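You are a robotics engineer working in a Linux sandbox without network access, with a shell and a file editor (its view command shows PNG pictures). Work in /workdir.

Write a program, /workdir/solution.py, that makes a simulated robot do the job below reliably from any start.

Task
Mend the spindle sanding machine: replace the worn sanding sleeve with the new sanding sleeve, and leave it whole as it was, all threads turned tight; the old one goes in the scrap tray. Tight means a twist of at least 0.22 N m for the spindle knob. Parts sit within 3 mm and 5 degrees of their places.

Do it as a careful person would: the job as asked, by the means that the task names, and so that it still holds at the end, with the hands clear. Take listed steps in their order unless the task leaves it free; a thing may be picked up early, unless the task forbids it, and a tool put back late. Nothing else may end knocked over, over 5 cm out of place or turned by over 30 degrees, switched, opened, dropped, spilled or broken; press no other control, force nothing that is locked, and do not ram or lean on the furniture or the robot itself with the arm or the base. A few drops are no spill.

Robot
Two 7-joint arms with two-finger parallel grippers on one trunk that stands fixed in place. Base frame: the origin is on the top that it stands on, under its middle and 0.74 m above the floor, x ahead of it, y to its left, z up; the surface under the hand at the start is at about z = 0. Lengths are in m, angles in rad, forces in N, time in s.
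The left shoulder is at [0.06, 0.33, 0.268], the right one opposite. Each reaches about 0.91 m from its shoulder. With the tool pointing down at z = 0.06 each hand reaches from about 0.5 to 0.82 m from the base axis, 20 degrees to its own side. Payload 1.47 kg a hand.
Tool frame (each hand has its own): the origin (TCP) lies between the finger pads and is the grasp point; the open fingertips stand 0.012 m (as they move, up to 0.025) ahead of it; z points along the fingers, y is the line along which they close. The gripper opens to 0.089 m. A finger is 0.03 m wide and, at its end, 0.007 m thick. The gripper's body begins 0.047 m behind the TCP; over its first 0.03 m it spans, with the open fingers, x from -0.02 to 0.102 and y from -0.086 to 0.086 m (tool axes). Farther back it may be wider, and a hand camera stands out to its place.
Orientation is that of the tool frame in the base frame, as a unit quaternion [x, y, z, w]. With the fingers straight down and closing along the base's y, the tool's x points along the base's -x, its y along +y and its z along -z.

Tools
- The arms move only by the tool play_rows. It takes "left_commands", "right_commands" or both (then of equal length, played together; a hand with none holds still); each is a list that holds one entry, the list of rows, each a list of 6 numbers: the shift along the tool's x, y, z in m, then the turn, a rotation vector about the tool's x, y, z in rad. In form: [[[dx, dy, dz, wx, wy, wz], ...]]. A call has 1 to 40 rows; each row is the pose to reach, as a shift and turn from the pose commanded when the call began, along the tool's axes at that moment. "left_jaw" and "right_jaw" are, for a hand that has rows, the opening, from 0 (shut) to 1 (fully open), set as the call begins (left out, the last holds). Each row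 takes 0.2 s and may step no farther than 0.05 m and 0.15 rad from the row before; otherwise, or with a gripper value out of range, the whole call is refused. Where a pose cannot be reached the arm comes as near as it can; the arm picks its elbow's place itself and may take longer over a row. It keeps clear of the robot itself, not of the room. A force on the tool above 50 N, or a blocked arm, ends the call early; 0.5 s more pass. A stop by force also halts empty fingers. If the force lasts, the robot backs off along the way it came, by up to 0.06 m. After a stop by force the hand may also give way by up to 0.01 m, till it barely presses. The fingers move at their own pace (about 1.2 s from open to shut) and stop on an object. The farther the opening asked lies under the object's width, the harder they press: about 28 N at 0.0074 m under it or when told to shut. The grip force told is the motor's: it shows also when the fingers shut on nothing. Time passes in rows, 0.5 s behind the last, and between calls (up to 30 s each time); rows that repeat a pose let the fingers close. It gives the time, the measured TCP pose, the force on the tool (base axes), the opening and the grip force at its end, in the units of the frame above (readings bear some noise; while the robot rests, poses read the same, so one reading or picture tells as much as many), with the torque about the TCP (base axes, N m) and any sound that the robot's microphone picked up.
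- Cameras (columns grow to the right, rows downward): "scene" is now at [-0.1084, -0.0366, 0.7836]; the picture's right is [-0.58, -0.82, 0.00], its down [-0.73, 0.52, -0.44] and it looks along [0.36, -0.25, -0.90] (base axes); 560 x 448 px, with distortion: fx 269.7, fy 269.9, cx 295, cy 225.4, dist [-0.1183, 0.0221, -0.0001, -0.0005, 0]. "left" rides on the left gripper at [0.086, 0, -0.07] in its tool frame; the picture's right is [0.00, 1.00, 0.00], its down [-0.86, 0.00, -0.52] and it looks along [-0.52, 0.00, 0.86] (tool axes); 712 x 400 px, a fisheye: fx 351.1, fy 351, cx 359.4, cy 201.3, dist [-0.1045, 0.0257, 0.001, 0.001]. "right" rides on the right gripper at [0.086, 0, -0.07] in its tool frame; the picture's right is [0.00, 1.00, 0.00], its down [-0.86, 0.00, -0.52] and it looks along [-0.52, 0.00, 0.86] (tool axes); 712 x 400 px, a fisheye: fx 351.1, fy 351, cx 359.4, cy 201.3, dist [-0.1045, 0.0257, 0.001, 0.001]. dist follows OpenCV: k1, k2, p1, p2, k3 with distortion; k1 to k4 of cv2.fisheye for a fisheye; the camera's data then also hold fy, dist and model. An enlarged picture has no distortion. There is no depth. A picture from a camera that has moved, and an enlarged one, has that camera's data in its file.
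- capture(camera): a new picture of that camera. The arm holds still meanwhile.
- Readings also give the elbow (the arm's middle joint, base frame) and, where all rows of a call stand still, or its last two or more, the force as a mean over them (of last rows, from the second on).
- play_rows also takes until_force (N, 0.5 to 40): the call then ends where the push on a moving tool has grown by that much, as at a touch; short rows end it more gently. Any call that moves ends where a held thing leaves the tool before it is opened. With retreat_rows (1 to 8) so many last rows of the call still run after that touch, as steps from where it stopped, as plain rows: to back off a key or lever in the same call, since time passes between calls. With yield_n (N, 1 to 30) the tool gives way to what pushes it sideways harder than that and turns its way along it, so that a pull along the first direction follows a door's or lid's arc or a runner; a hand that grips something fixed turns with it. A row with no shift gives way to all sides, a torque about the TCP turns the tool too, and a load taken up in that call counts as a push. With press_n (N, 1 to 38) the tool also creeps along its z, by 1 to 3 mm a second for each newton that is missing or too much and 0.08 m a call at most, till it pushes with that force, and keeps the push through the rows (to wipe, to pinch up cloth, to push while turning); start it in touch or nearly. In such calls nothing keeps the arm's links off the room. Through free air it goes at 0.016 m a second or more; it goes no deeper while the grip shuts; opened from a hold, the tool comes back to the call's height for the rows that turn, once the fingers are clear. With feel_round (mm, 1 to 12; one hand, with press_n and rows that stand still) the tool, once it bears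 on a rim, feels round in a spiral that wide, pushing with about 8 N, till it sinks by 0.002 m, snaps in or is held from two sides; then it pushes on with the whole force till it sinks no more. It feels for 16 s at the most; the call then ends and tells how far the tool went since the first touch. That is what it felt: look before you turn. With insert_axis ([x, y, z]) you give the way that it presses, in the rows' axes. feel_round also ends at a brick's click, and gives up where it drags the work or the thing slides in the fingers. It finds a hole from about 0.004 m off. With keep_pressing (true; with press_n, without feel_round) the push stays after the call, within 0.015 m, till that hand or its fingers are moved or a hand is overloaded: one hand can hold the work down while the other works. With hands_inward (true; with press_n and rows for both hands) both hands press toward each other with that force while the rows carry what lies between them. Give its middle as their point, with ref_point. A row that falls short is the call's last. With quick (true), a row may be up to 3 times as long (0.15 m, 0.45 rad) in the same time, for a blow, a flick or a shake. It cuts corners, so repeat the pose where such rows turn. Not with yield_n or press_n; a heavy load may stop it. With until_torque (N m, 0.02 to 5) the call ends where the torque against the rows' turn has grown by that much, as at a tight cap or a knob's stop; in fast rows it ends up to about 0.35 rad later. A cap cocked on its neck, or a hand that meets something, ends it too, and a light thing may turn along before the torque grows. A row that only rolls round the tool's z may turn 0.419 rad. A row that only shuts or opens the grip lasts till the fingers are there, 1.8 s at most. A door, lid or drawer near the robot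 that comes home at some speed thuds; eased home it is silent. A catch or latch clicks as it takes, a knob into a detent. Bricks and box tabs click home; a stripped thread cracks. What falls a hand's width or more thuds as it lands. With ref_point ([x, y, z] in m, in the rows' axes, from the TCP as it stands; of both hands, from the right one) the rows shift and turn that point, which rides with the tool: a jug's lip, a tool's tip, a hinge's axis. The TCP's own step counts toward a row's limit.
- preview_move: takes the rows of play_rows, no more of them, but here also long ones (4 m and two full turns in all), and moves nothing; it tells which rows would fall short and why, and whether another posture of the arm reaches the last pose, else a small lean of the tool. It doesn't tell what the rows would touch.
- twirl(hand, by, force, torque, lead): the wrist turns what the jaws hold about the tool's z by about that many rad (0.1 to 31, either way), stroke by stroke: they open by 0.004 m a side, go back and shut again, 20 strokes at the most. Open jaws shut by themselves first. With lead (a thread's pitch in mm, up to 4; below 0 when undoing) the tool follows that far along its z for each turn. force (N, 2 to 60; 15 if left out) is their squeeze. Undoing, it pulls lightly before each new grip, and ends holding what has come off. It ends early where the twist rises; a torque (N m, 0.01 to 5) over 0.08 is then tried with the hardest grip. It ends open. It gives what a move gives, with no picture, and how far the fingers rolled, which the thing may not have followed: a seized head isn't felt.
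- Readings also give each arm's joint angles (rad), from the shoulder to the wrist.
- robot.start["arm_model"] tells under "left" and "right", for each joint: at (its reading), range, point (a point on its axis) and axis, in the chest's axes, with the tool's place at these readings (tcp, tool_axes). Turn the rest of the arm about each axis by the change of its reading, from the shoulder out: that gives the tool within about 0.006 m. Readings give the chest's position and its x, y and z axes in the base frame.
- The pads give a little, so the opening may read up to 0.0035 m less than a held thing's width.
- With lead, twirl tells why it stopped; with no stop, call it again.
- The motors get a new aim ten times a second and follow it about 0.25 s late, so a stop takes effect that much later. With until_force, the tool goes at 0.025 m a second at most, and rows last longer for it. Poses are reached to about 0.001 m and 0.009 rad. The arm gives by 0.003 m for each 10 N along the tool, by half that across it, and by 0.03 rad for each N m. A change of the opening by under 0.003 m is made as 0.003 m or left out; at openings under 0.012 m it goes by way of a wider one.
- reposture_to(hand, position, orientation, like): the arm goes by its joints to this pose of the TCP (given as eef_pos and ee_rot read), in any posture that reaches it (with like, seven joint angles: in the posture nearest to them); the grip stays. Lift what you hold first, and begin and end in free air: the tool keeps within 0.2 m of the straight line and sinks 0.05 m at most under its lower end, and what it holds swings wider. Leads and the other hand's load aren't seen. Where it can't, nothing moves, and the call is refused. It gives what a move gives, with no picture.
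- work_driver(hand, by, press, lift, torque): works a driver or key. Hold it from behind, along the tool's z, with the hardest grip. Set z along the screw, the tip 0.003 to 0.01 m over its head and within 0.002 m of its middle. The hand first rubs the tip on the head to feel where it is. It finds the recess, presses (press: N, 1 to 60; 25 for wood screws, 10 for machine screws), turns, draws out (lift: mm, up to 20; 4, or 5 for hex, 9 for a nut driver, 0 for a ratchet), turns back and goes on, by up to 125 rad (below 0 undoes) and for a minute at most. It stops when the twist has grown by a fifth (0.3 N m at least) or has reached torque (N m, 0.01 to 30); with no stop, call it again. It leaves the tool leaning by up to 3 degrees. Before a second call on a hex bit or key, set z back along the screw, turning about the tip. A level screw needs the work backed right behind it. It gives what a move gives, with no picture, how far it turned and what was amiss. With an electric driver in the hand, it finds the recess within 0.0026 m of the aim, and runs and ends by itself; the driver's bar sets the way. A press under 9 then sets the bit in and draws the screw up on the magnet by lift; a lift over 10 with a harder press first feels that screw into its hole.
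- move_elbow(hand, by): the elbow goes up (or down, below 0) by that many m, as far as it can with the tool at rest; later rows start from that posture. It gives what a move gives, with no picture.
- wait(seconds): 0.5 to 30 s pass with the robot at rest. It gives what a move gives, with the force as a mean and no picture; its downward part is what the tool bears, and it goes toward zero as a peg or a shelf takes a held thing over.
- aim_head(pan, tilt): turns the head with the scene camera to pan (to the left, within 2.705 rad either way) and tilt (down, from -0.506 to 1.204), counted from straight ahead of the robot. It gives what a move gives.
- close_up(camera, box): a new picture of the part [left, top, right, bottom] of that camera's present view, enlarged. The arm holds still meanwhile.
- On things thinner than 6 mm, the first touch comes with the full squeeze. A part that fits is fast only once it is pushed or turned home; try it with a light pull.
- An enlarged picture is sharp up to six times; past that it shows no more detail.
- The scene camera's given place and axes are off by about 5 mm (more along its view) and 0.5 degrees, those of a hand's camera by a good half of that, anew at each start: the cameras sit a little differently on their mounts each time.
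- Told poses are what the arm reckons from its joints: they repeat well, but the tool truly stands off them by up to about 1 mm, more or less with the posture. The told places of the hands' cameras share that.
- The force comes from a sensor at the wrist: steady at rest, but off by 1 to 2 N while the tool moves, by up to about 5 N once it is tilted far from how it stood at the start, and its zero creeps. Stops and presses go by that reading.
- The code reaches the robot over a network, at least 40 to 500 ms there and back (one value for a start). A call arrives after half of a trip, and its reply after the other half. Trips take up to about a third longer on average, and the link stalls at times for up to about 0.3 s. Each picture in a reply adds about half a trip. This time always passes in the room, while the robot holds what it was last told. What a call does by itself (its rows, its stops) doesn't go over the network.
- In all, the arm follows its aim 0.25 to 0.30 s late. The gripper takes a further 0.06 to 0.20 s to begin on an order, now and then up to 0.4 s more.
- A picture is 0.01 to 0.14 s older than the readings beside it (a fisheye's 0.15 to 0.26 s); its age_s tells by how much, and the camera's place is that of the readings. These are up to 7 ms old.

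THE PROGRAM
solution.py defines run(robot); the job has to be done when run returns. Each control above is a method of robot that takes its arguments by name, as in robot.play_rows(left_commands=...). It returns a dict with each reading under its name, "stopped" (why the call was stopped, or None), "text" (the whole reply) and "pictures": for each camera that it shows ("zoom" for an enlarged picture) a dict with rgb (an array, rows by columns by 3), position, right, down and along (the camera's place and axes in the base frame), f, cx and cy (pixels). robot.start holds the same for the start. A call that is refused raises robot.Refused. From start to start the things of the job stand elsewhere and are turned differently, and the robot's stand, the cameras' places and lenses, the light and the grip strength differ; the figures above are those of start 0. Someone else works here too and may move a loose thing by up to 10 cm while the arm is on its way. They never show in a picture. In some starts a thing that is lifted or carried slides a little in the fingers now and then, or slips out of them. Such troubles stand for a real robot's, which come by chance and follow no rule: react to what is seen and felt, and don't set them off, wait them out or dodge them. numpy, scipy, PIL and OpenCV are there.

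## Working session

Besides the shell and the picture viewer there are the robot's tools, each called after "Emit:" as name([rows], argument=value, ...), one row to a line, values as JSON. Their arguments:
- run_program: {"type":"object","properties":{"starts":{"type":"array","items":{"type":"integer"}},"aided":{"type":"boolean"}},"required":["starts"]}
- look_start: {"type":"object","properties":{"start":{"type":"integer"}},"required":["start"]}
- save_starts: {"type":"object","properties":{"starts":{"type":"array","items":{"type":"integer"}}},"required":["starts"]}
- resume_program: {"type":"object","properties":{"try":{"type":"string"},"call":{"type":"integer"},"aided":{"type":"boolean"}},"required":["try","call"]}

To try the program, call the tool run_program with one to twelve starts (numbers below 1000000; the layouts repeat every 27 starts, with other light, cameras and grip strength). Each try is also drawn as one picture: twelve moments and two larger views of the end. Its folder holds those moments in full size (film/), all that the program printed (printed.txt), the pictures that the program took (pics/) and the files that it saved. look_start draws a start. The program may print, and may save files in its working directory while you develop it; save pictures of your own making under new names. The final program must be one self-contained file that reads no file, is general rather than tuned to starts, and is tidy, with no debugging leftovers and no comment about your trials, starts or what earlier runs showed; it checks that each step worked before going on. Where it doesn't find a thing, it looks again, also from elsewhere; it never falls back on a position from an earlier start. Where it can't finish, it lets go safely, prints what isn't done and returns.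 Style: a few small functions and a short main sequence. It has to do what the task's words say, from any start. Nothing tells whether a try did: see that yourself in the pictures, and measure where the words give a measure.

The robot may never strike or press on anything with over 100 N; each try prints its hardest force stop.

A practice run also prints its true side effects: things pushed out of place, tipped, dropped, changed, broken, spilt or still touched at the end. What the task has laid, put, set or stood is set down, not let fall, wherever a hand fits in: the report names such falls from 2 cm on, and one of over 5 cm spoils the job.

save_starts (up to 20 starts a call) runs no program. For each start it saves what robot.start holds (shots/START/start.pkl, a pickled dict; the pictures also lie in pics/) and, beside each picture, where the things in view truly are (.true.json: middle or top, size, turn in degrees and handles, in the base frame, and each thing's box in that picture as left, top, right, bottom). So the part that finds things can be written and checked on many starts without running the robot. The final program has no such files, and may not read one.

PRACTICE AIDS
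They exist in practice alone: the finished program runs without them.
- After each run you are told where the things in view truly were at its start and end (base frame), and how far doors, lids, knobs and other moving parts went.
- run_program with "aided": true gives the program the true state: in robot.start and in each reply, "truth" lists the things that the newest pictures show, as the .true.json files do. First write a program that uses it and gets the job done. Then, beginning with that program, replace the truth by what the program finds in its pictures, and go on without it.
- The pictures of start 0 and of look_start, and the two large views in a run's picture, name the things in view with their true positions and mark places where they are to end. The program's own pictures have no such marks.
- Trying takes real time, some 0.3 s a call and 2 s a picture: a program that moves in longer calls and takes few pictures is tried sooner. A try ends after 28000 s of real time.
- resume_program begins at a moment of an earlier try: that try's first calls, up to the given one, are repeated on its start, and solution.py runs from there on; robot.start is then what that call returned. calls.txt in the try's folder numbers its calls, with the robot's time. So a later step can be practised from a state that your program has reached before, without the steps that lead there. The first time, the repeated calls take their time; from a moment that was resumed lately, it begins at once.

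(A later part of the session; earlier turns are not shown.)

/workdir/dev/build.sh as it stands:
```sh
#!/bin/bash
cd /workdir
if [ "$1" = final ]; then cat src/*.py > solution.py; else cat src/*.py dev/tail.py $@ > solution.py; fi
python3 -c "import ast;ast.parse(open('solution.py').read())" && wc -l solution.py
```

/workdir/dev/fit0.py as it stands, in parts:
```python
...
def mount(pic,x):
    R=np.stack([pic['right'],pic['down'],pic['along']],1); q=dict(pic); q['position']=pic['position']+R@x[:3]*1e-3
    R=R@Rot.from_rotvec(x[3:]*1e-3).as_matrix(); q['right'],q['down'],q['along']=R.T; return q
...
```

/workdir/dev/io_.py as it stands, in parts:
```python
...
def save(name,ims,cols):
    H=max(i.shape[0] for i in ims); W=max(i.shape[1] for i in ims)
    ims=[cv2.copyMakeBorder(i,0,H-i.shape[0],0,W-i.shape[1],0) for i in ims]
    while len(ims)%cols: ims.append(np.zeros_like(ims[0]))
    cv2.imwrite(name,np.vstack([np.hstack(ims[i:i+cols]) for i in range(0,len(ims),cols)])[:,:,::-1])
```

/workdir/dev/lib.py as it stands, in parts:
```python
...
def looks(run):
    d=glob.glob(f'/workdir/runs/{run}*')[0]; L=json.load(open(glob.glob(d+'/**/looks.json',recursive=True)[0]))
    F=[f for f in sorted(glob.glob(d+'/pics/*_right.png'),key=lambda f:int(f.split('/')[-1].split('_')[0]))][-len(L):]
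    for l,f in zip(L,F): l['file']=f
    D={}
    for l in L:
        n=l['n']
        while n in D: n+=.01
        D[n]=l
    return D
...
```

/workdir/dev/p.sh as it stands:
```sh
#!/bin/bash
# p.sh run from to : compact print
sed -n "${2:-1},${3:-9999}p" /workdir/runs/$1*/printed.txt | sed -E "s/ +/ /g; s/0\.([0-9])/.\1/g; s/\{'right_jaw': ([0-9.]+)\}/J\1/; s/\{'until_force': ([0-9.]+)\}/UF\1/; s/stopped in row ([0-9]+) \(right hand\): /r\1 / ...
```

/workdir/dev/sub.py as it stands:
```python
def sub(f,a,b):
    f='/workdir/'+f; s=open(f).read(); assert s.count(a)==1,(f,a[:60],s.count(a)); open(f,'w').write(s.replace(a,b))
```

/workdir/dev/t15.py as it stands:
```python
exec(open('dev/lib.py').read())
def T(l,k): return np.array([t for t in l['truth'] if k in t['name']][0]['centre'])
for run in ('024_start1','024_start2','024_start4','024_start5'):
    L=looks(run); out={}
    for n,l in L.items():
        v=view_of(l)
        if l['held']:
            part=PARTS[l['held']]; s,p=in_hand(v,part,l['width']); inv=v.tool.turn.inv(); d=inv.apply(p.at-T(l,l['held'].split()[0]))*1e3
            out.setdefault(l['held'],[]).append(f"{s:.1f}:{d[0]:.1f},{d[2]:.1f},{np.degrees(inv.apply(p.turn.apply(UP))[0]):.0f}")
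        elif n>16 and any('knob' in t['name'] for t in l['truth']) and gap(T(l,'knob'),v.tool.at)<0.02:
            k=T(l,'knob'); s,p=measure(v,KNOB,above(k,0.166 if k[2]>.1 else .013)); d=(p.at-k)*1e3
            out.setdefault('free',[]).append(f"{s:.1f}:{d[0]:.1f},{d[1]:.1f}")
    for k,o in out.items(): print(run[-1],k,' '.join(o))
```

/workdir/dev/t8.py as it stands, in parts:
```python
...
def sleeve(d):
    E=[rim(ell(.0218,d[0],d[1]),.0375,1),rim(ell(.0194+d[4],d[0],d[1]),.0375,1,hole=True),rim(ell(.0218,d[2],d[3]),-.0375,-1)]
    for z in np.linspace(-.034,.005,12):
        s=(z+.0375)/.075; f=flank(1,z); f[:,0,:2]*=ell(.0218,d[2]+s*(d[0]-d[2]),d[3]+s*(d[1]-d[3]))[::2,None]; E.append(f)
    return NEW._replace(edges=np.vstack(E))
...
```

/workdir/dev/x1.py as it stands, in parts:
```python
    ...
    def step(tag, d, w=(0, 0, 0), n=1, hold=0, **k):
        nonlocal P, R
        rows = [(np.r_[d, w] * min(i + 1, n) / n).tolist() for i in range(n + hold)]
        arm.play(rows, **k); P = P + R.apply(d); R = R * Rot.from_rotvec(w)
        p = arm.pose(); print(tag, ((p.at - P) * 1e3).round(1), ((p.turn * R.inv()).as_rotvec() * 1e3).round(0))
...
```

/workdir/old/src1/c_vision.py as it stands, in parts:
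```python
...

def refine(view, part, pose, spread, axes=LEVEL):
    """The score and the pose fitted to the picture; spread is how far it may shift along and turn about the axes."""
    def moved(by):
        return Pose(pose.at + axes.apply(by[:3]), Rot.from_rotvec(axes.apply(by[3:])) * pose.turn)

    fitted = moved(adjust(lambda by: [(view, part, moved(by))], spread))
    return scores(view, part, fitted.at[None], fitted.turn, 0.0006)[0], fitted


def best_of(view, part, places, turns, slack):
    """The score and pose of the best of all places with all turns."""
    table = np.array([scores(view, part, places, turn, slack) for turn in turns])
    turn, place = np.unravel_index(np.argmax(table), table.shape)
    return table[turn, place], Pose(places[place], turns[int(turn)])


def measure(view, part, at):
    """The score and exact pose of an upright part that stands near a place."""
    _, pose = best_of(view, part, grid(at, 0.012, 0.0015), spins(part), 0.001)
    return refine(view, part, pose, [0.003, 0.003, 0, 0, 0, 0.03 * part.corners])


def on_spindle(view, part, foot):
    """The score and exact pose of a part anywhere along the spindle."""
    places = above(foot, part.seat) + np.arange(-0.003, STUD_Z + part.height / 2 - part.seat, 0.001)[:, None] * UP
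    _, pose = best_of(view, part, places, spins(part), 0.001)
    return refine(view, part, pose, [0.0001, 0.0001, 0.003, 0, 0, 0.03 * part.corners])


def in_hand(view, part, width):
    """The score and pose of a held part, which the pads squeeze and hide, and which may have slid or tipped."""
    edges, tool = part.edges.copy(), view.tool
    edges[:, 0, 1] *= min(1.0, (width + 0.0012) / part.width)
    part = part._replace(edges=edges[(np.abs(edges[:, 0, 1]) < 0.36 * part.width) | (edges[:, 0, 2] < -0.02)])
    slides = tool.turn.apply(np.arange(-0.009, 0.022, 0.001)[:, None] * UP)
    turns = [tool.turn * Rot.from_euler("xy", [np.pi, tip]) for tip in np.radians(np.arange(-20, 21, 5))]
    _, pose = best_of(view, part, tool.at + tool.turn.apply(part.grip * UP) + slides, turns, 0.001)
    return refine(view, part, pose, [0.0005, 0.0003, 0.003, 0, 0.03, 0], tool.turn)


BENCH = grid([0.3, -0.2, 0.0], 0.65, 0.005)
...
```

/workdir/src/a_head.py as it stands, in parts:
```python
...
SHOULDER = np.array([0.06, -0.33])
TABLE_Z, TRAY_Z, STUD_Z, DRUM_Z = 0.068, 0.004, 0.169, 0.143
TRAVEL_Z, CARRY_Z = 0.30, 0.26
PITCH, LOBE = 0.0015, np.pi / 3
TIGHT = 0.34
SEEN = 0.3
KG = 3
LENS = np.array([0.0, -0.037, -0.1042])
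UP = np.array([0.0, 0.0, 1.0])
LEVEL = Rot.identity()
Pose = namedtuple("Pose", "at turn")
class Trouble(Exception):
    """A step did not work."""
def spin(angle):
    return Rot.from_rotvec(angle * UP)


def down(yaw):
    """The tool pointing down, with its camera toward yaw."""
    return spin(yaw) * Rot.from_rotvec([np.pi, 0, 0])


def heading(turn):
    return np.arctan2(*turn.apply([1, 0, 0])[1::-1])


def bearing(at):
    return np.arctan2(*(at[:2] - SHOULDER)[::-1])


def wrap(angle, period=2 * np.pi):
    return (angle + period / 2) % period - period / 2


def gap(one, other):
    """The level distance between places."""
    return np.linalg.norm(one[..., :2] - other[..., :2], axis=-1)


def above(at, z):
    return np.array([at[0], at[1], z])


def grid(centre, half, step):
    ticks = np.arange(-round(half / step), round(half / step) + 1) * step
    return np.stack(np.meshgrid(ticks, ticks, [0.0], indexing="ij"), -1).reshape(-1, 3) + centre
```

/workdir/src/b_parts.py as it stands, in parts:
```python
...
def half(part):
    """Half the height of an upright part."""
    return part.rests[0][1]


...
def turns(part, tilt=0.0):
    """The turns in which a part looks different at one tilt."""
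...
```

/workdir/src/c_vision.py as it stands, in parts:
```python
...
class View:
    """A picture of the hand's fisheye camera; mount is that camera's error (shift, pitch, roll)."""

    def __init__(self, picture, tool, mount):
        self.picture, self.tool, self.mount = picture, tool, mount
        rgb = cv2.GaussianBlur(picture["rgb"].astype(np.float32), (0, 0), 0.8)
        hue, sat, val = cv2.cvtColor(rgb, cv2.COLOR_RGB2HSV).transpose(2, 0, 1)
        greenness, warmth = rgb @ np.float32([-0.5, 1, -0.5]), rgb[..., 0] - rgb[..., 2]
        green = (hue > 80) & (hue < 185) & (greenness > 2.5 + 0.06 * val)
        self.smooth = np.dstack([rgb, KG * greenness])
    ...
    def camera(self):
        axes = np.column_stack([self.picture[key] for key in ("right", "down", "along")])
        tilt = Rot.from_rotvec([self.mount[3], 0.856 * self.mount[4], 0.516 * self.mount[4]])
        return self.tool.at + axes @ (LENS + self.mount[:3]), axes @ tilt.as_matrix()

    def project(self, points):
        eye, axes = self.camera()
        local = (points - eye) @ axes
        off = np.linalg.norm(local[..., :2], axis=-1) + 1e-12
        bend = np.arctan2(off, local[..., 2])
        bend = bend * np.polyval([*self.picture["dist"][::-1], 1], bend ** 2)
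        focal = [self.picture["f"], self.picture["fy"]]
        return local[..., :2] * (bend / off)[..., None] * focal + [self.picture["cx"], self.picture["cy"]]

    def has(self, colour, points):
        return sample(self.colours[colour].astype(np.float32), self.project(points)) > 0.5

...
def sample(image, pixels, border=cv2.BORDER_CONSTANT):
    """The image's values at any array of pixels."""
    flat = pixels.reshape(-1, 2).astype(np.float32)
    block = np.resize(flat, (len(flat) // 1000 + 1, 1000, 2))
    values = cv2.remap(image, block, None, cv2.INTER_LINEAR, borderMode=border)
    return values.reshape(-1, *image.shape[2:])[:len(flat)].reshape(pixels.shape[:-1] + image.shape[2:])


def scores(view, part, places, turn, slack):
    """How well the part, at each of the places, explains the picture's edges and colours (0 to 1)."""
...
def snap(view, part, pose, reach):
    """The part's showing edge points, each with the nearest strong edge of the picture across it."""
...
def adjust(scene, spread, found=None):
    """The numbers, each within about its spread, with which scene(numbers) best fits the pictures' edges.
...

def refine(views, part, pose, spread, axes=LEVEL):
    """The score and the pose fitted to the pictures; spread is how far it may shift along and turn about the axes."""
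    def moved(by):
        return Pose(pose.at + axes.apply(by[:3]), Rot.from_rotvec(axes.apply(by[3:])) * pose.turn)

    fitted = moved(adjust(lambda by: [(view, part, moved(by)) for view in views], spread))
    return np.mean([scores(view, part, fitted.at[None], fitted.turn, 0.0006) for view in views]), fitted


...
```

View /workdir/dev/v.png

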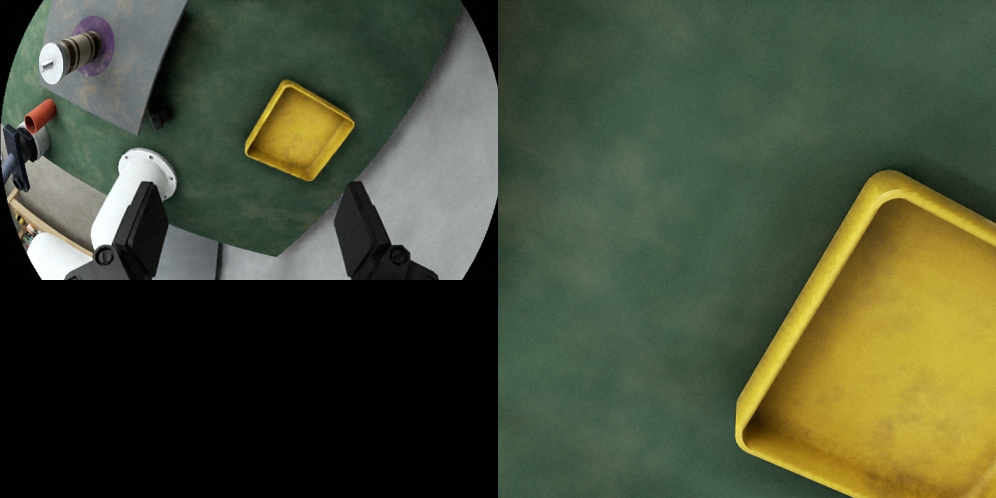

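```bash
cd /workdir; cp -r src old/src2; cat dev/sub.py; python3 - <<'EOF'
import sys; sys.path.insert(0,'dev')
from sub import sub
sub('src/a_head.py','''def down(yaw):
    """The tool pointing down, with its camera toward yaw."""
    return spin(yaw) * Rot.from_rotvec([np.pi, 0, 0])''','''def down(yaw, lean=0.0):
    """The tool pointing down, with its camera toward yaw; a lean raises the camera."""
    return Rot.from_euler("xyz", [np.pi, -lean, yaw])''')
sub('src/a_head.py','''def bearing(at):''','''def tilt_of(pose):
    return np.arccos(np.clip(pose.turn.apply(UP)[2], -1, 1))


def bearing(at):''')
sub('src/a_head.py','SEEN = 0.3\n','SEEN, SURE = 0.3, 0.45\n')
sub('src/c_vision.py','''"""A picture of the hand's fisheye camera; mount''','''"""A wide or enlarged picture of the hand's camera; mount''')
sub('src/c_vision.py','''        bend = bend * np.polyval([*self.picture["dist"][::-1], 1], bend ** 2)
        focal = [self.picture["f"], self.picture["fy"]]
''','''        dist = self.picture.get("dist")
        bend = np.tan(bend) if dist is None else bend * np.polyval([*dist[::-1], 1], bend ** 2)
        focal = [self.picture["f"], self.picture.get("fy", self.picture["f"])]
''')
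s=open('src/c_vision.py').read()
i=s.index('def refine(')
s=s[:i]+'''def refine(view, part, pose, spread, axes=LEVEL):
    """The score and the pose fitted to the picture; spread is how far it may shift along and turn about the axes."""
    def moved(by):
        return Pose(pose.at + axes.apply(by[:3]), Rot.from_rotvec(axes.apply(by[3:])) * pose.turn)

    fitted = moved(adjust(lambda by: [(view, part, moved(by))], spread))
    return scores(view, part, fitted.at[None], fitted.turn, 0.0006)[0], fitted


def best_of(view, part, places, choices, slack):
    """The best pose of all places with all choices of turn."""
    turn, place = divmod(int(np.argmax([scores(view, part, places, turn, slack) for turn in choices])), len(places))
    return Pose(places[place], choices[turn])


def measure(view, part, at):
    """The score and exact pose of an upright part that stands near a place."""
    pose = best_of(view, part, grid(at, 0.012, 0.0015), turns(part), 0.001)
    return refine(view, part, pose, [0.003, 0.003, 0, 0, 0, 0.03 * part.corners])


def on_spindle(view, part, foot):
    """The score and exact pose of a part anywhere along the spindle."""
    places = above(foot, part.seat) + np.arange(-0.002, STUD_Z + half(part) - part.seat, 0.001)[:, None] * UP
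    pose = best_of(view, part, places, turns(part), 0.001)
    return refine(view, part, pose, [0.0001, 0.0001, 0.003, 0, 0, 0.03 * part.corners])


def in_hand(view, part, width):
    """The score and pose of a held part, which the pads squeeze and hide, and which may have slid or tipped."""
    edges, tool = part.edges.copy(), view.tool
    edges[:, 0, 1] *= min(1.0, (width + 0.0012) / part.width)
    part = part._replace(edges=edges[(np.abs(edges[:, 0, 1]) < 0.36 * part.width) | (edges[:, 0, 2] < -0.02)])
    places = tool.at + tool.turn.apply((part.grip + np.arange(-0.009, 0.022, 0.001))[:, None] * UP)
    tips = [tool.turn * Rot.from_euler("xy", [np.pi, tip]) for tip in np.radians(np.arange(-20, 21, 5))]
    return refine(view, part, best_of(view, part, places, tips, 0.001), [0.0005, 0.0003, 0.003, 0, 0.03, 0], tool.turn)


def coloured(view, part, places, turn):
    """Those of the places at which the picture shows some of the part's colour."""
    return places[np.mean(view.has(part.colour, places[:, None] + turn.apply(part.skin)), 1) > 0.4]


def search(view, part, places):
    """Where a thing may lie on the given places, as rows of score and middle."""
    rows = [np.empty((0, 4))]
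    for tilt, height in part.rests:
        middles = coloured(view, part, places + height * UP, turns(part, tilt)[0])
        rows += [np.c_[scores(view, part, middles, turn, 0.003), middles] for turn in turns(part, tilt)[::2] if len(middles)]
    return np.vstack(rows)


def examine(view, part, near):
    """The score and exact pose of a thing that lies near a place, in any way and on anything."""
    fits = [(0.0, None)]
    for level in (0.0, TRAY_Z, 0.012, 0.02, TABLE_Z) if part.grip else (0.0,):
        for tilt, height in part.rests:
            places = coloured(view, part, grid(above(near, level + height), 0.03, 0.002), turns(part, tilt)[0])
            if len(places):
                pose = best_of(view, part, places, turns(part, tilt), 0.0015)
                score, pose = refine(view, part, pose, [0.003, 0.003, 0, 0, 0, 0.1])
                fits.append((score - 0.03 * (0 < level < TABLE_Z), pose))
    return max(fits, key=lambda fit: fit[0])


'''
open('src/c_vision.py','w').write(s)
EOF
cat > src/d_arm.py <<'EOF'
# ---------------------------------------------------------------- the arm

CELL = 0.005
BENCH = grid([0.3, -0.2, 0.0], 0.65, CELL)


def between(start, goal, share):
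    swing = (goal.turn * start.turn.inv()).as_rotvec()
    return Pose(start.at + share * (goal.at - start.at), Rot.from_rotvec(share * swing) * start.turn)


def straight(start, goal, step=0.04):
    """The poses of a straight move, with a rest at its end."""
    count = max(np.linalg.norm(goal.at - start.at) / step, (goal.turn * start.turn.inv()).magnitude() / 0.13)
    return [between(start, goal, share) for share in np.linspace(0, 1, int(min(count, 38)) + 2)[1:]] + [goal]


def rows_of(start, path):
    back = start.turn.inv()
    return [np.r_[back.apply(pose.at - start.at), (back * pose.turn).as_rotvec()].tolist() for pose in path]


def squeeze(part):
    """The opening asked for to hold a part; a sleeve stays round enough only in a light grip."""
    return 0.038 if part is NEW or part is WORN else 0.0


class Arm:
    """The right arm: its readings, moves and camera, what it holds, and what it has seen of the bench."""

    def __init__(self, robot):
        self.robot, self.state = robot, dict(robot.start)
        self.aim, self.mount, self.held = self.pose(), np.zeros(5), None
        self.known, self.bare = {}, np.zeros((int(np.sqrt(len(BENCH))),) * 2, np.float32)

    def call(self, name, **options):
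        try:
            reply = getattr(self.robot, name)(**options)
        except self.robot.Refused as refusal:
            raise Trouble(f"{name} was refused: {refusal}")
        self.state.update(reply)
        return reply

    def pose(self, hand="right"):
        return Pose(np.array(self.state[hand + "_eef_pos"]), Rot.from_quat(self.state[hand + "_ee_rot"]))

    @property
    def width(self):
        return self.state["right_gripper_width"]

    def play(self, rows, **options):
        """Plays rows and tells whether they were cut short; raises if what was held is gone."""
        stopped = self.call("play_rows", right_commands=[rows], **options)["stopped"] or ""
        at, turn = self.aim
        self.aim = Pose(at + turn.apply(rows[-1][:3]), turn * Rot.from_rotvec(rows[-1][3:]))
        miss = np.linalg.norm(self.pose().at - self.aim.at)
        if stopped or "press_n" in options or miss > 0.005:
            self.aim = self.pose()
        elif miss < 0.0015:
            self.aim = between(self.aim, self.pose(), 0.2)
        part = self.held
        if part and ("left the tool" in stopped or self.width < max(part.width - 0.008, squeeze(part) + 0.001)):
            self.release()
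            raise Trouble(f"the {part.name} slipped out of the fingers")
        return bool(stopped)

    def move(self, at, turn=None, step=0.04, **options):
        """A straight move; tells whether it was cut short."""
        path = straight(self.aim, Pose(at, self.aim.turn if turn is None else turn), step)
        return self.play(rows_of(self.aim, path), **options)

    def go(self, at, turn=None, **options):
        """A straight move that has to arrive."""
        if self.move(at, turn, **options) or np.linalg.norm(self.pose().at - at) > 0.01:
            raise Trouble("the hand did not get through to its place")

    def creep(self, at, turn=None, force=8, **options):
        """A slow move that has to arrive without touching anything."""
        self.go(at, turn, step=0.005, until_force=force, **options)

    def rise(self):
        """Straight up to the height at which the hand clears the things on the bench."""
        (at, turn), clear = self.aim, CARRY_Z if self.held else TRAVEL_Z
        if at[2] < clear - 0.005 or turn.apply(UP)[2] > -0.99:
            self.go(above(at, clear), down(heading(turn)))
        return clear

    def travel(self, at, yaw=None):
        """Up, and round the shoulder to above a place, with the camera toward yaw or else outward."""
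        goal = np.array([bearing(at), gap(at, SHOULDER), max(self.rise(), at[2]), 0 if yaw is None else wrap(yaw - bearing(at))])
        for _ in range(4):
            here, turn = self.aim
            start = np.array([bearing(here), gap(here, SHOULDER), here[2], wrap(heading(turn) - bearing(here))])
            change = goal - start
            count = int(max(np.linalg.norm(change[:3] * [max(start[1], goal[1]), 1, 1]) / 0.04,
                            abs(change[0] + change[3]) / 0.13)) + 1
            path = [Pose(np.r_[SHOULDER + radius * np.array([np.cos(angle), np.sin(angle)]), z], down(angle + roll))
                    for angle, radius, z, roll in np.linspace(start, goal, count + 1)[1:23]]
            if self.play(rows_of(self.aim, path + path[-1:])):
                raise Trouble("the hand was stopped on its way")
            if count <= len(path):
                return

    def roll(self, angle, step=0.4, **options):
        """Turns the hand about its own axis, anticlockwise from above; tells whether that was cut short."""
        count = int(abs(angle) / step) + 1
        return self.play([[0, 0, 0, 0, 0, -angle * (row + 1) / count] for row in range(count)], **options)

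    def reaches(self, at, turn):
        """Whether the tool can come down to a place below it with that turn."""
        over = above(at, self.aim.at[2])
        path = [Pose(over, down(bearing(at))), Pose(over, down(heading(turn))), Pose(over, turn), Pose(at, turn)]
        return "fall short" not in self.call("preview_move", right_commands=[rows_of(self.aim, path)])["text"]

    def grip(self, part):
        self.play([[0] * 6], right_jaw=squeeze(part) / 0.089)
        if not max(part.width - 0.005, squeeze(part) + 0.001) < self.width < part.width + 0.006:
            raise Trouble(f"the fingers missed the {part.name}")

    def release(self, opening=0.075):
        if self.held:
            self.known[self.held.name], self.held = self.aim.at, None
        self.play([[0] * 6], right_jaw=opening / 0.089)

    def look(self):
        view = View(self.call("capture", camera="right")["pictures"]["right"], self.pose(), self.mount)
        self.bare[view.has("green", BENCH).reshape(self.bare.shape)] = 1.0
        return view

    def look_at(self, at):
        """An enlarged view of a place."""
        wide = self.look()
        (height, width, _), pixels = wide.picture["rgb"].shape, wide.project(at + 0.09 * CIRCLE)
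        box = np.r_[np.clip(pixels.min(0), 0, [width - 60, height - 60]), np.clip(pixels.max(0), 60, [width, height])]
        return View(self.call("close_up", camera="right", box=box.astype(int).tolist())["pictures"]["zoom"], wide.tool, self.mount)


EOF
cat > src/e_find.py <<'EOF'
# ---------------------------------------------------------------- finding things and room

LOOKOUTS = [np.r_[SHOULDER + radius * np.array([np.cos(angle), np.sin(angle)]), 0.38]
            for angle, radius in ((0.25, 0.28), (1.0, 0.4), (-0.7, 0.28), (0.3, 0.45), (1.3, 0.3), (1.0, 0.58))]
ROLLS = np.arange(-5, 6) * np.pi / 6
# Points of the fingers, the gripper's body and the wrist, in the tool's frame.
HAND = np.vstack([grid([0, 0, 0], 0.05, 0.01) * [0.4, 1, 1], grid([0.04, 0, -0.05], 0.1, 0.02),
                  grid([0, 0, 0], 0.1, 0.025)[:, ::-1] - 0.21 * UP])
AROUND = np.vstack([CIRCLE[::3] * radius for radius in (0.01, 0.03, 0.045, 0.06)])


def on_bench(chart, points):
    """What a chart of the bench says under the points."""
    return sample(chart, (points - BENCH[0])[..., 1::-1] / CELL)


def crowding(arm, points):
    """How much of the bench under the points is taken; the things of the job count several times."""
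    things = [gap(points, at) < 0.04 for at in arm.known.values()]
    return np.mean(1 - on_bench(arm.bare, points) + 4 * np.any(things, 0))


def roomy_yaws(arm, at, yaws, wish):
    """The yaws in order of the room that they leave the hand at a place, and of how near they are to a wished one."""
    return sorted(yaws, key=lambda yaw: crowding(arm, at + down(yaw).apply(HAND)) + 0.02 * abs(wrap(yaw - wish)))


def hover(arm, at, yaws, wish):
    """Turns the hand above a place to the roomiest of the yaws with which it can come down there."""
    for yaw in roomy_yaws(arm, at, yaws, wish):
        if arm.reaches(at, down(yaw)):
            arm.travel(at, yaw)
            return yaw
    raise Trouble("the hand cannot get at that place")


def free_place(arm, lean):
    """Goes above a bare spot of the bench near by, with room for the leaning hand; gives it with the tool's turn."""
    def cost(place):
        return crowding(arm, place.at + np.vstack([AROUND, place.turn.apply(HAND)])) + 0.05 * gap(place.at, arm.aim.at)

    spots = [spot for spot in grid(BENCH.mean(0), 0.39, 0.03) if abs(gap(spot, SHOULDER) - 0.38) < 0.14]
    places = [Pose(spot, down(bearing(spot) + roll, lean)) for spot in spots for roll in (-2.0, -1.6, -1.2, 1.2, 1.6, 2.0)]
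    for _ in range(6):
        spot, turn = min(places, key=cost)
        arm.travel(spot, heading(turn))
        if np.mean(arm.look().has("green", spot + AROUND)) > 0.9 and arm.reaches(spot + 0.025 * UP, turn):
            return spot, turn
        places = [place for place in places if gap(place.at, spot) > 0.05]
    raise Trouble("no bare spot is left on the bench")


def resting_places(arm, part):
    """Where a thing may rest within reach: on or near the bare bench, or on the machine's table."""
    places = BENCH[np.abs(gap(BENCH, SHOULDER) - 0.41) < 0.31]
    if part is DISC:
        return places
    table = places[gap(places, arm.known[DISC.name]) < 0.16] + TABLE_Z * UP
    return np.vstack([places[on_bench(cv2.blur(arm.bare, (31, 31)), places) > 0.2], table])


def likely_places(arm, part):
    """Where a thing was last, then what looks most like it from above there and from one lookout after another."""
    last = [arm.known[part.name]] if part.name in arm.known else []
    yield from last
    tried = [at for name, at in arm.known.items() if name not in (part.name, TRAY.name)]
    for lookout in [above(arm.aim.at, 0.38)] * len(last) + LOOKOUTS:
        arm.travel(lookout, heading(arm.aim.turn) if gap(lookout, arm.aim.at) < 0.01 else None)
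        rows = search(arm.look(), part, resting_places(arm, part))
        rows[:, 0] += 0.1 * on_bench(arm.bare, rows[:, 1:]) * len(last)
        for _ in range(3):
            rows = rows[np.all([rows[:, 0] > SEEN] + [gap(rows[:, 1:], at) > 0.025 for at in tried], 0)]
            if len(rows):
                tried.append(rows[np.argmax(rows[:, 0]), 1:])
                yield tried[-1]


def find(arm, part):
    """The pose of a thing, seen from above it."""
    for near in likely_places(arm, part):
        near = above(near, min(near[2], TABLE_Z))
        arm.travel(near, None if part is DISC else roomy_yaws(arm, near, bearing(near) + ROLLS, bearing(near))[0])
        score, pose = examine(arm.look_at(near) if part.grip else arm.look(), part, near)
        if score > (SURE if part.grip else SEEN):
            arm.known[part.name] = pose.at
            return pose
    raise Trouble(f"the {part.name} is nowhere to be seen")


def expect(part, score, pose):
    if score < SEEN:
        raise Trouble(f"the {part.name} is not where it should be")
    return pose


def calibrate(arm):
    """Finds the camera's mounting error from views of the spindle with the hand turned three ways."""
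    foot = find(arm, DISC).at
    arm.travel(foot)
    views = [arm.look()]
    for roll in (-np.pi / 2, 0.0, np.pi / 2):
        arm.move(above(foot, 0.205), down(bearing(foot) + roll))
        views.append(arm.look())
    turn = expect(KNOB, *measure(views[0], KNOB, above(foot, KNOB.seat))).turn

    def scene(numbers):
        arm.mount[:] = numbers[:5]
        return [(view, part, Pose(above(foot[:2] + numbers[5:7], part.seat), spin(numbers[7]) * turn))
                for view in views for part in (DISC, KNOB)]

    found = [snap(view, part, Pose(measure(view, part, pose.at)[1].at, turn), 0.002)
             for view, part, pose in scene(np.zeros(8))]
    fitted = scene(adjust(scene, [0.003, 0.003, 0.005, 0.005, 0.005, 0.01, 0.01, 0.1], found))
    if np.median([scores(view, part, pose.at[None], pose.turn, 0.0006) for view, part, pose in fitted]) < SEEN:
        arm.mount[:] = 0.0
        raise Trouble("the views of the spindle do not agree")


def inspect(arm, part):
    """Looks at the spindle from close by; gives the score and pose of a part on it."""
    foot = find(arm, DISC).at
    arm.go(above(foot, 0.22))
    view = arm.look()
    return on_spindle(view, part, expect(DISC, *measure(view, DISC, foot)).at)


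EOF
cat > src/f_handle.py <<'EOF'
# ---------------------------------------------------------------- handling parts

def opening(part):
    return part.width + 0.022


def flats(pose, near):
    """The tool's yaw, nearest to a given one, at which the pads lie on two of the knob's lobes each."""
    return near + wrap(heading(pose.turn) - near, LOBE)


def grasp(part, pose, near):
    """The tool's pose that grips a part from above however it lies, with the yaw nearest to a given one."""
    tilt, axis = tilt_of(pose), pose.turn.apply(UP)
    if np.sin(tilt) > 0.1:
        yaw = near + wrap(np.arctan2(axis[1], axis[0]) - near, np.pi)
    else:
        yaw = flats(pose, near) if part is KNOB else near
    if tilt < 0.1:
        return Pose(pose.at + part.grip * UP, down(yaw))
    height = np.interp(tilt, *zip(*part.rests))
    return Pose(pose.at + max(FINGERTIP - height, 0.004) * UP + spin(yaw).apply([0.01 * np.sin(tilt), 0, 0]), down(yaw))


def close_on(arm, part, tool):
    """Comes down on a part and grips it."""
    arm.go(above(tool.at, arm.aim.at[2]), tool.turn, right_jaw=opening(part) / 0.089)
    arm.creep(*tool)
    arm.grip(part)


def pick_up(arm, part):
    """Finds a loose part and grips it; gives the pose in which it lay."""
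    pose = find(arm, part)
    axis = pose.turn.apply(UP)
    yaws = {round(heading(grasp(part, pose, yaw).turn), 2) for yaw in bearing(pose.at) + ROLLS}
    wish = np.arctan2(axis[1], axis[0]) if np.hypot(*axis[:2]) > 0.1 else bearing(pose.at)
    yaw = hover(arm, grasp(part, pose, wish).at, yaws, wish)
    arm.creep(grasp(part, pose, yaw).at + 0.065 * UP, right_jaw=opening(part) / 0.089)
    pose = arm.known[part.name] = expect(part, *examine(arm.look_at(pose.at), part, pose.at))
    arm.known[part.name], tool = pose.at, grasp(part, pose, yaw)
    if abs(wrap(heading(tool.turn) - yaw)) > 0.6:
        raise Trouble(f"the {part.name} lies otherwise than it seemed")
    close_on(arm, part, tool)
    arm.held = part
    return pose


def set_down(arm, at, turn):
    """Lowers the held part on to a level place till it touches, lets go and draws back."""
    part = arm.held
    arm.go(above(at, arm.aim.at[2]), turn)
    arm.creep(at + (half(part) + part.grip + 0.025) * UP)
    if not arm.move(at + 0.012 * UP, step=0.002, until_force=4):
        raise Trouble(f"the {part.name} touched nothing")
    arm.release(opening(part))
    arm.go(arm.aim.at - turn.apply(0.07 * UP), step=0.02)


def stand_up(arm, part, pose):
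    """Sets the held part down nearer to upright than it lay, or at least so that the hand can do that next."""
    wrong_way = part is KNOB and pose.turn.apply(UP) @ spin(heading(arm.aim.turn)).apply([1, 0, 0]) < -0.1
    set_down(arm, *free_place(arm, 0.0 if wrong_way else min(tilt_of(pose), 1.25)))


def draw_off(arm, part):
    """Lifts the gripped part off the spindle."""
    arm.held = part
    arm.creep(above(arm.aim.at, STUD_Z + 0.008 + half(part) + part.grip), force=20)


def fetch(arm, part):
    """Gets a part into the hand from wherever it is; upright, unless it is scrap."""
    foot = arm.known[DISC.name]
    score, pose = inspect(arm, part) if gap(arm.known.get(part.name, foot), foot) < 0.06 else (0.0, None)
    if score > SEEN:
        close_on(arm, part, grasp(part, pose, bearing(pose.at) - (part is KNOB) * np.pi / 2))
        if part is KNOB:
            unscrew(arm, pose.at + KNOB.grip * UP)
        return draw_off(arm, part)
    for _ in range(5):
        pose = pick_up(arm, part)
        if part is WORN or tilt_of(pose) < 0.1:
            return
        stand_up(arm, part, pose)
    raise Trouble(f"the {part.name} does not stay upright")


def park(arm, part):
    """Sets the held part down on the bench and makes sure that it stands there."""
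    set_down(arm, *free_place(arm, 0.0))
    if tilt_of(find(arm, part)) > 0.1:
        raise Trouble(f"the {part.name} does not stand")


def scrapped(arm):
    return gap(find(arm, WORN).at, find(arm, TRAY).at) < 0.06


def scrap(arm, part):
    """Sets the held sleeve down in the tray and makes sure that it is in."""
    at = find(arm, TRAY).at
    hover(arm, above(at, FINGERTIP), bearing(at) + ROLLS, bearing(at))
    arm.creep(above(at, 0.16))
    set_down(arm, above(expect(TRAY, *measure(arm.look(), TRAY, at)).at, TRAY_Z), arm.aim.turn)
    if not scrapped(arm):
        raise Trouble(f"the {part.name} is not in the tray")


def line_up(arm, part):
    """Holds the part over the spindle; gives a function for the tool's pose that puts its middle on the axis at a height."""
    foot = find(arm, DISC).at
    arm.go(above(foot, STUD_Z + 0.025 + half(part) + part.grip))
    view = arm.look()
    foot, pose = expect(DISC, *measure(view, DISC, foot)).at, expect(part, *in_hand(view, part, arm.width))
    tip = np.cross(pose.turn.apply(UP), UP)
    level = Rot.from_rotvec(tip * (np.linalg.norm(tip) > 0.03))
    return lambda z: Pose(above(foot, z) + level.apply(view.tool.at - pose.at), level * view.tool.turn)


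def fit(arm, part):
    """Slides the held part down the spindle, lets go and makes sure that it sits; gives its pose."""
    top, push = (DRUM_Z, 10) if part is NEW else (STUD_Z, 4)
    home, tool_for = part.seat + THREAD * (part is KNOB), line_up(arm, part)
    highest = tool_for(home + 0.004).at[2]
    arm.creep(*tool_for(top + half(part) + 0.005))
    arm.move(*tool_for(home - 0.006), step=0.002, until_force=push)
    if arm.pose().at[2] > highest:
        arm.play([[0] * 6], press_n=8, feel_round=4)
        arm.move(above(arm.aim.at, highest - 0.01), step=0.002, until_force=push)
    if arm.pose().at[2] > highest:
        draw_off(arm, part)
        raise Trouble(f"the {part.name} did not go home")
    arm.release(opening(part))
    pose = expect(part, *inspect(arm, part))
    if pose.at[2] > home + 0.004:
        raise Trouble(f"the {part.name} sits too high")
    return pose


EOF
cat > src/g_knob.py <<'EOF'
# ---------------------------------------------------------------- the knob

def regrip(arm, at, roll):
    """Takes a new hold of the knob, with the hand turned about roll from facing outward."""
    arm.release(0.05)
    tool = arm.pose()
    yaw = flats(tool, bearing(at) + roll)
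    arm.roll(yaw - bearing(at) - wrap(heading(tool.turn) - bearing(at)))
    arm.go(at, down(yaw))
    arm.grip(KNOB)


def threaded(arm):
    """Whether the gripped knob resists a light pull."""
    start = arm.pose().at[2]
    arm.play([[0, 0, -0.0035, 0, 0, 0]] * 2)
    risen = arm.pose().at[2] - start
    arm.play([[0, 0, 0.0035, 0, 0, 0]])
    return risen < 0.0022


def unscrew(arm, at):
    """Undoes the knob, gripped at a place, by half turns till it is free."""
    for _ in range(20):
        arm.roll(np.pi)
        at = at + PITCH / 2 * UP
        if at[2] > KNOB.seat + KNOB.grip + 0.006 and not threaded(arm):
            return
        regrip(arm, at, -np.pi / 2)
    raise Trouble("the knob does not come off")


def twist(arm):
    return np.mean([arm.call("wait", seconds=0.5)["right_torque"][2] for _ in range(6)])


def tighten(arm, at):
    """Turns the knob on by small steps; tells whether it became tight."""
    regrip(arm, at, 0.5)
    arm.roll(-0.13, step=0.07)
    twists = [twist(arm)]
    for _ in range(10):
        arm.roll(-0.07)
        twists.append(twist(arm))
        if np.mean(twists[-2:]) > TIGHT:
            return True
    return False


def turn_down(arm, at):
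    """Turns the knob, gripped at a place, by half turns till it is tight."""
    caught = False
    for _ in range(24):
        start = heading(arm.pose().turn)
        if caught:
            stopped = arm.roll(-np.pi, step=0.3, until_torque=0.15)
        else:
            stopped = arm.roll(-np.pi, step=0.15, until_torque=0.15, press_n=4)
            caught = threaded(arm)
        turned = np.pi / 2 + wrap(start - heading(arm.pose().turn) - np.pi / 2)
        at = above(at, max(at[2] - caught * PITCH * turned / (2 * np.pi), KNOB.seat + KNOB.grip))
        if stopped and tighten(arm, at):
            return
        regrip(arm, at, np.pi / 2)
    raise Trouble("the knob does not become tight")


def screw_on(arm, part):
    """Sets the held knob on the stud and turns it down tight; then eases the machine away from the robot's foot."""
    pose = fit(arm, part)
    tool = grasp(part, pose, bearing(pose.at) + np.pi / 2)
    close_on(arm, part, tool)
    turn_down(arm, tool.at)
    arm.move(arm.aim.at + spin(bearing(tool.at)).apply([0.007, 0, 0]), step=0.001, until_force=15)
    arm.release(opening(part))
    if abs(expect(part, *inspect(arm, part)).at[2] - part.seat) > 0.002:
        raise Trouble("the knob is tight but not down on the washer")


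EOF
cat > src/h_main.py <<'EOF'
# ---------------------------------------------------------------- the job

def make_ready(arm):
    """Clears the left arm away, calibrates the camera and finds the new sleeve."""
    left = arm.pose("left")
    arm.call("play_rows", left_commands=[rows_of(left, straight(left, Pose(np.array([0.24, 0.25, 0.64]), down(np.pi))))])
    arm.move(above(arm.pose().at, 0.4), right_jaw=1.0)
    arm.call("reposture_to", hand="right", position=LOOKOUTS[0].tolist(),
             orientation=down(bearing(LOOKOUTS[0])).as_quat().tolist(), like=[0.25, -0.6, 0, 2.1, 0, 1.6, 0])
    arm.aim = arm.pose()
    calibrate(arm)
    find(arm, NEW)


def shift(arm, part, put):
    fetch(arm, part)
    put(arm, part)


def check_tray(arm):
    if not scrapped(arm):
        shift(arm, WORN, scrap)


def let_go(arm):
    """Sets down what the hand holds, and takes the open hand up."""
    if arm.held:
        set_down(arm, *free_place(arm, 0.0))
    arm.release()
    arm.rise()


def works(arm, step, *details):
    """Tries a step, anew with an empty hand after each mishap; tells whether it worked."""
    for attempt in range(6):
        try:
            if attempt:
                let_go(arm)
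            step(arm, *details)
            return True
        except Trouble as trouble:
            print(f"Mishap: {trouble}.")
    return False


def run(robot):
    arm = Arm(robot)
    steps = [("finding the things", make_ready),
             ("taking the knob off", shift, KNOB, park),
             ("taking the washer off", shift, WASHER, park),
             ("putting the worn sleeve in the tray", shift, WORN, scrap),
             ("fitting the new sleeve", shift, NEW, fit),
             ("fitting the washer", shift, WASHER, fit),
             ("tightening the knob", shift, KNOB, screw_on),
             ("checking the tray", check_tray)]
    while steps and works(arm, *steps[0][1:]):
        steps.pop(0)
    if steps:
        works(arm, let_go)
        print(f"Not done: {', '.join(step[0] for step in steps)}.")
    else:
        print("The new sleeve is fitted, the knob is tight and the worn sleeve is in the tray.")
EOF
python3 - <<'EOF'
import sys; sys.path.insert(0,'/workdir/dev')
from sub import sub
sub('/workdir/src/f_handle.py','pose = arm.known[part.name] = expect','pose = expect')
sub('/workdir/src/a_head.py','TRAVEL_Z, CARRY_Z = 0.30, 0.26\nPITCH, LOBE = 0.0015, np.pi / 3\nTIGHT = 0.34','TRAVEL_Z, CARRY_Z, FINGERTIP = 0.30, 0.26, 0.0255\nPITCH, THREAD, LOBE = 0.0015, 0.009, np.pi / 3\nTIGHT = 0.33')
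EOF
cat > dev/tail.py <<'EOF'


# ======== dev logging
import time as _time, json as _json
np.set_printoptions(precision=4, suppress=True, linewidth=200)
_arm = [None]; _log = open('log.txt', 'w'); _print = print
def _say(*a): _print(*a, file=_log, flush=True)
def print(*a): _print(*a); _say('!!', *a)
def _truth():
    T = _arm[0].state.get('truth') or []
    arm = _arm[0]; held = ''
    for t in T:
        if arm.held and arm.held.name.split()[0] in t['name']:
            p = arm.pose(); held = f"HELD {(p.turn.inv().apply(t['centre'] - p.at) * 1e3 - [0, 0, arm.held.grip * 1e3]).round(1)}/{t['tilt']} "
    return held + ' '.join(f"{t['name'][:4]}{t['centre']}/{t['tilt']}" for t in T if any(k in t['name'] for k in ('knob', 'washer', 'sanding sleeve')))
_call = Arm.call
_n = [0]
def _logged(self, name, **o):
    _arm[0] = self
    r = _call(self, name, **o); _n[0] += 1
    if 'right_eef_pos' in r:
        known = ('t:', 'left_', 'right_', 'chest', 'head', 'left joints allow', 'right joints allow')
        extra = [l[:150] for l in r['text'].split('\n') if not l.startswith(known) and l != r['stopped']]
        p = self.pose(); opts = {k: (round(v, 2) if isinstance(v, float) else v) for k, v in o.items() if 'commands' not in k and k not in ('like', 'orientation', 'position')}
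        rows = len(o.get('right_commands', [[]])[0])
        _say(f"  #{_n[0]} {name[:4]}{rows} {opts or ''} t={r.get('t')} p={p.at} yaw={heading(p.turn):.3f} z={p.turn.apply(UP)[:2].round(3)} F={r.get('right_force')} T={r['right_torque'][2]} w={self.width} g={r.get('right_finger_force')} {'STOP ' + r['stopped'][:130] if r['stopped'] else ''} {extra or ''}")
    elif name == 'preview_move':
        _say(f"  #{_n[0]} preview {r['text'][:160]}")
    else:
        _say(f"  #{_n[0]} {name} {_truth() if name == 'capture' else ''}")
    return r
Arm.call = _logged
def _wrap(name):
    f = globals()[name]
    def g(view, part, *a, **k):
        t = _time.process_time(); r = f(view, part, *a, **k)
        if name == 'search':
            _say(f" * search {part.name} n={len(r)}", r[np.argmax(r[:, 0])] if len(r) else '', f"({_time.process_time() - t:.1f}s)"); return r
        s, p = r; extra = ''
        if name == 'in_hand':
            tool = view.tool; extra = f" rel={(tool.turn.inv().apply(p.at - tool.at) * 1e3 - [0, 0, part.grip * 1e3]).round(1)} tip={np.degrees(tool.turn.inv().apply(p.turn.apply(UP))[:2]).round(1)}"
        _say(f" * {name} {part.name} {s:.2f}", '' if p is None else f"{p.at} tilt={np.degrees(tilt_of(p)):.0f} hd={heading(p.turn):.2f}", extra, f"({_time.process_time() - t:.1f}s)")
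        return r
    globals()[name] = g
for _f in ('search', 'measure', 'on_spindle', 'in_hand', 'examine'): _wrap(_f)
def _step(name):
    f = globals()[name]
    def g(*a, **k):
        if name not in ('twist', 'threaded'): _say(f"== {name} {' '.join(x.name for x in a if isinstance(x, Part))} t={_arm[0].state.get('t') if _arm[0] else 0}")
        if name == 'fetch': _say('   STATE', _json.dumps(dict(n=_n[0], mount=a[0].mount.tolist(), known={k: v.tolist() for k, v in a[0].known.items()}))); np.save(f'bare{_n[0]}.npy', a[0].bare > 0)
        r = f(*a, **k)
        if name in ('twist', 'threaded'): _say('   ->', name, r)
        if name == 'calibrate': _say('   mount', _arm[0].mount * 1e3)
        return r
    globals()[name] = g
for _f in ('calibrate', 'fetch', 'unscrew', 'park', 'scrap', 'pick_up', 'stand_up', 'fit', 'screw_on', 'tighten', 'twist', 'threaded', 'let_go', 'check_tray'): _step(_f)

_looks = []
def _keep(name):
    f = getattr(Arm, name)
    def g(self, *a):
        v = f(self, *a)
        _looks.append(dict(n=_n[0], zoom=a[0].tolist() if a else None, at=v.tool.at.tolist(), q=v.tool.turn.as_quat().tolist(), mount=self.mount.tolist(), width=self.width, held=self.held and self.held.name, truth=_looks[-1]['truth'] if a else self.state.get('truth')))
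        _json.dump(_looks, open('looks.json', 'w'))
        return v
    setattr(Arm, name, g)
_keep('look'); _keep('look_at')
EOF
sed -i 's#/printed.txt#/log.txt#' dev/p.sh
python3 - <<'EOF'
import sys; sys.path.insert(0,'/workdir/dev')
from sub import sub
sub('/workdir/dev/lib.py',"sorted(glob.glob(d+'/pics/*_right.png'),","sorted(glob.glob(d+'/pics/*_right.png')+glob.glob(d+'/pics/*_zoom.png'),")
EOF
dev/build.sh; python3 -c "
exec(open('dev/lib.py').read())
print(down(0.7,0.5).as_matrix(), down(0.7).as_quat(), (spin(.7)*Rot.from_rotvec([np.pi,0,0])).as_quat(), HAND.min(0),HAND.max(0),len(HAND))"; python3 dev/t15.py
```

```text
def sub(f,a,b):
    f='/workdir/'+f; s=open(f).read(); assert s.count(a)==1,(f,a[:60],s.count(a)); open(f,'w').write(s.replace(a,b))
930 solution.py
[[ 0.6712  0.6442  0.3667]
 [ 0.5654 -0.7648  0.3089]
 [ 0.4794  0.     -0.8776]] [0.9394 0.3429 0.     0.    ] [0.9394 0.3429 0.     0.    ] [-0.06 -0.1  -0.31] [0.14 0.1  0.  ] 323
1 free 0.8:0.2,0.0 0.8:0.1,-0.1 0.7:-0.2,0.1 0.8:0.1,0.1 0.8:0.9,0.2 0.7:0.9,0.5
1 knob 0.7:1.1,-0.7,0 0.7:0.8,-1.4,1 0.8:-0.2,0.0,-0 0.8:0.1,-0.6,-0
1 washer 0.8:0.1,0.0,0 0.8:0.2,0.0,0 0.9:-0.0,0.4,1 0.7:0.4,0.6,-0 0.7:0.2,0.6,-0
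1 worn sleeve 0.7:-1.1,1.0,-1 0.8:-2.2,2.3,-1
1 new sleeve 0.8:0.4,-1.2,0 0.8:1.3,-1.3,0
2 free 0.8:-0.5,0.2 0.8:-0.1,-0.5 0.7:-1.1,-1.2 0.8:-0.1,-0.4 0.8:-0.6,-0.3 0.8:-0.2,0.1
2 knob 0.7:0.2,-1.2,-0 0.8:0.2,-0.4,-0 0.8:0.0,-1.6,-0 0.8:0.9,-1.2,-0
2 washer 0.8:-0.9,0.6,1 0.9:-0.1,0.8,1 0.7:-0.8,0.9,0 0.8:-0.5,0.5,0
2 worn sleeve 0.8:-1.8,1.2,-1 0.7:-2.3,1.2,-1
2 new sleeve 0.8:-0.8,0.5,-0 0.8:-0.6,-1.3,0
4 free 0.8:0.0,-0.0 0.8:-0.3,-0.5 0.7:-0.8,-0.6 0.7:-0.3,-0.5 0.8:-0.4,0.5 0.7:0.1,0.5
4 knob 0.7:1.1,-1.1,-0 0.8:0.8,-1.0,-0 0.8:0.1,-0.7,-1 0.7:-0.2,-0.5,-1
4 washer 0.8:0.2,-0.0,-0 0.8:-0.6,-0.2,-0 0.7:0.0,0.4,0 0.7:0.4,0.3,-0
4 worn sleeve 0.7:-1.5,1.6,-1 0.7:-2.0,1.2,-1
4 new sleeve 0.8:-1.0,0.6,-0 0.8:-0.7,1.1,-0
5 free 0.8:0.5,1.1 0.8:0.2,1.3
5 knob 0.5:1.8,-0.7,1 0.7:2.4,-0.3,1
5 washer 0.8:1.5,0.1,-0 0.8:0.9,0.1,-0
5 worn sleeve 0.7:-0.1,1.5,-0 0.7:-1.4,1.4,-0
5 new sleeve 0.8:1.1,-0.6,-0 0.8:0.9,-1.0,-0Traceback (most recent call last):
  File "<stdin>", line 3, in <module>
  File "/workdir/dev/sub.py", line 2, in sub
    f='/workdir/'+f; s=open(f).read(); assert s.count(a)==1,(f,a[:60],s.count(a)); open(f,'w').write(s.replace(a,b))
                       ~~~~^^^
FileNotFoundError: [Errno 2] No such file or directory: '/workdir//workdir/src/f_handle.py'
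Traceback (most recent call last):
  File "<stdin>", line 3, in <module>
  File "/workdir/dev/sub.py", line 2, in sub
    f='/workdir/'+f; s=open(f).read(); assert s.count(a)==1,(f,a[:60],s.count(a)); open(f,'w').write(s.replace(a,b))
                       ~~~~^^^
FileNotFoundError: [Errno 2] No such file or directory: '/workdir//workdir/dev/lib.py'
```

```bash
cd /workdir; python3 - <<'EOF'
import sys; sys.path.insert(0,'/workdir/dev')
from sub import sub
sub('src/f_handle.py','pose = arm.known[part.name] = expect','pose = expect')
sub('src/a_head.py','TRAVEL_Z, CARRY_Z = 0.30, 0.26\nPITCH, LOBE = 0.0015, np.pi / 3\nTIGHT = 0.34','TRAVEL_Z, CARRY_Z, FINGERTIP = 0.30, 0.26, 0.0255\nPITCH, THREAD, LOBE = 0.0015, 0.009, np.pi / 3\nTIGHT = 0.33')
sub('dev/lib.py',"sorted(glob.glob(d+'/pics/*_right.png'),","sorted(glob.glob(d+'/pics/*_right.png')+glob.glob(d+'/pics/*_zoom.png'),")
sub('src/e_find.py','grid([0.04, 0, -0.05], 0.1, 0.02),','grid([0.05, 0, -0.05], 0.1, 0.02) * [0.8, 1, 1],')
sub('src/e_find.py','''    """Where a thing was last, then what looks most like it from above there and from one lookout after another."""
    last = [arm.known[part.name]] if part.name in arm.known else []
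    yield from last
    tried = [at for name, at in arm.known.items() if name not in (part.name, TRAY.name)]
    for lookout in [above(arm.aim.at, 0.38)] * len(last) + LOOKOUTS:
        arm.travel(lookout, heading(arm.aim.turn) if gap(lookout, arm.aim.at) < 0.01 else None)
        rows = search(arm.look(), part, resting_places(arm, part))
        rows[:, 0] += 0.1 * on_bench(arm.bare, rows[:, 1:]) * len(last)
''','''    """Where a thing was last, then what looks most like it from there and from one lookout after another."""
    moved = part.name in arm.known
    if moved:
        yield arm.known[part.name]
    tried = [at for name, at in arm.known.items() if name not in (part.name, TRAY.name)]
    for lookout in [None] * moved + LOOKOUTS:
        if lookout is not None:
            arm.travel(lookout)
        rows = search(arm.look(), part, resting_places(arm, part))
        rows[:, 0] += 0.1 * moved * on_bench(arm.bare, rows[:, 1:])
''')
EOF
dev/build.sh
```

```text
932 solution.py
```

Emit:
run_program(starts=[1], aided=true)

```text
start 1: the program ran to its end; ended at 731 s after 343 calls; force stops 0; side effects: none; picture: runs/037_start1/film.png
truly, at the start (base frame, m): new sanding sleeve middle [0.198, 0.099, 0.038], turned 176.0 degrees; drum washer middle [0.24, -0.195, 0.149], turned -90.0 degrees; spindle knob middle [0.24, -0.195, 0.166], turned -90.0 degrees; worn sanding sleeve middle [0.24, -0.195, 0.106], turned -90.0 degrees; sleeve tray top [0.225, -0.525, 0.004], turned -88.0 degrees; sander leaflet middle [0.498, -0.185, 0.133], turned -89.0 degrees; spindle sanding machine middle [0.241, -0.195, 0.085], turned -90.0 degrees
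truly, at the end (base frame, m): new sanding sleeve middle [0.241, -0.195, 0.106], turned 107.0 degrees; drum washer middle [0.241, -0.194, 0.148], turned -24.0 degrees; spindle knob middle [0.241, -0.194, 0.166], turned 94.0 degrees; worn sanding sleeve middle [0.225, -0.522, 0.042], turned -58.0 degrees; sleeve tray top [0.225, -0.525, 0.004], turned -88.0 degrees; scrap tray middle [0.225, -0.525, 0.015], turned -88.0 degrees; spindle sanding machine middle [0.242, -0.195, 0.085], turned -92.0 degrees
The new sleeve is fitted, the knob is tight and the worn sleeve is in the tray.
```

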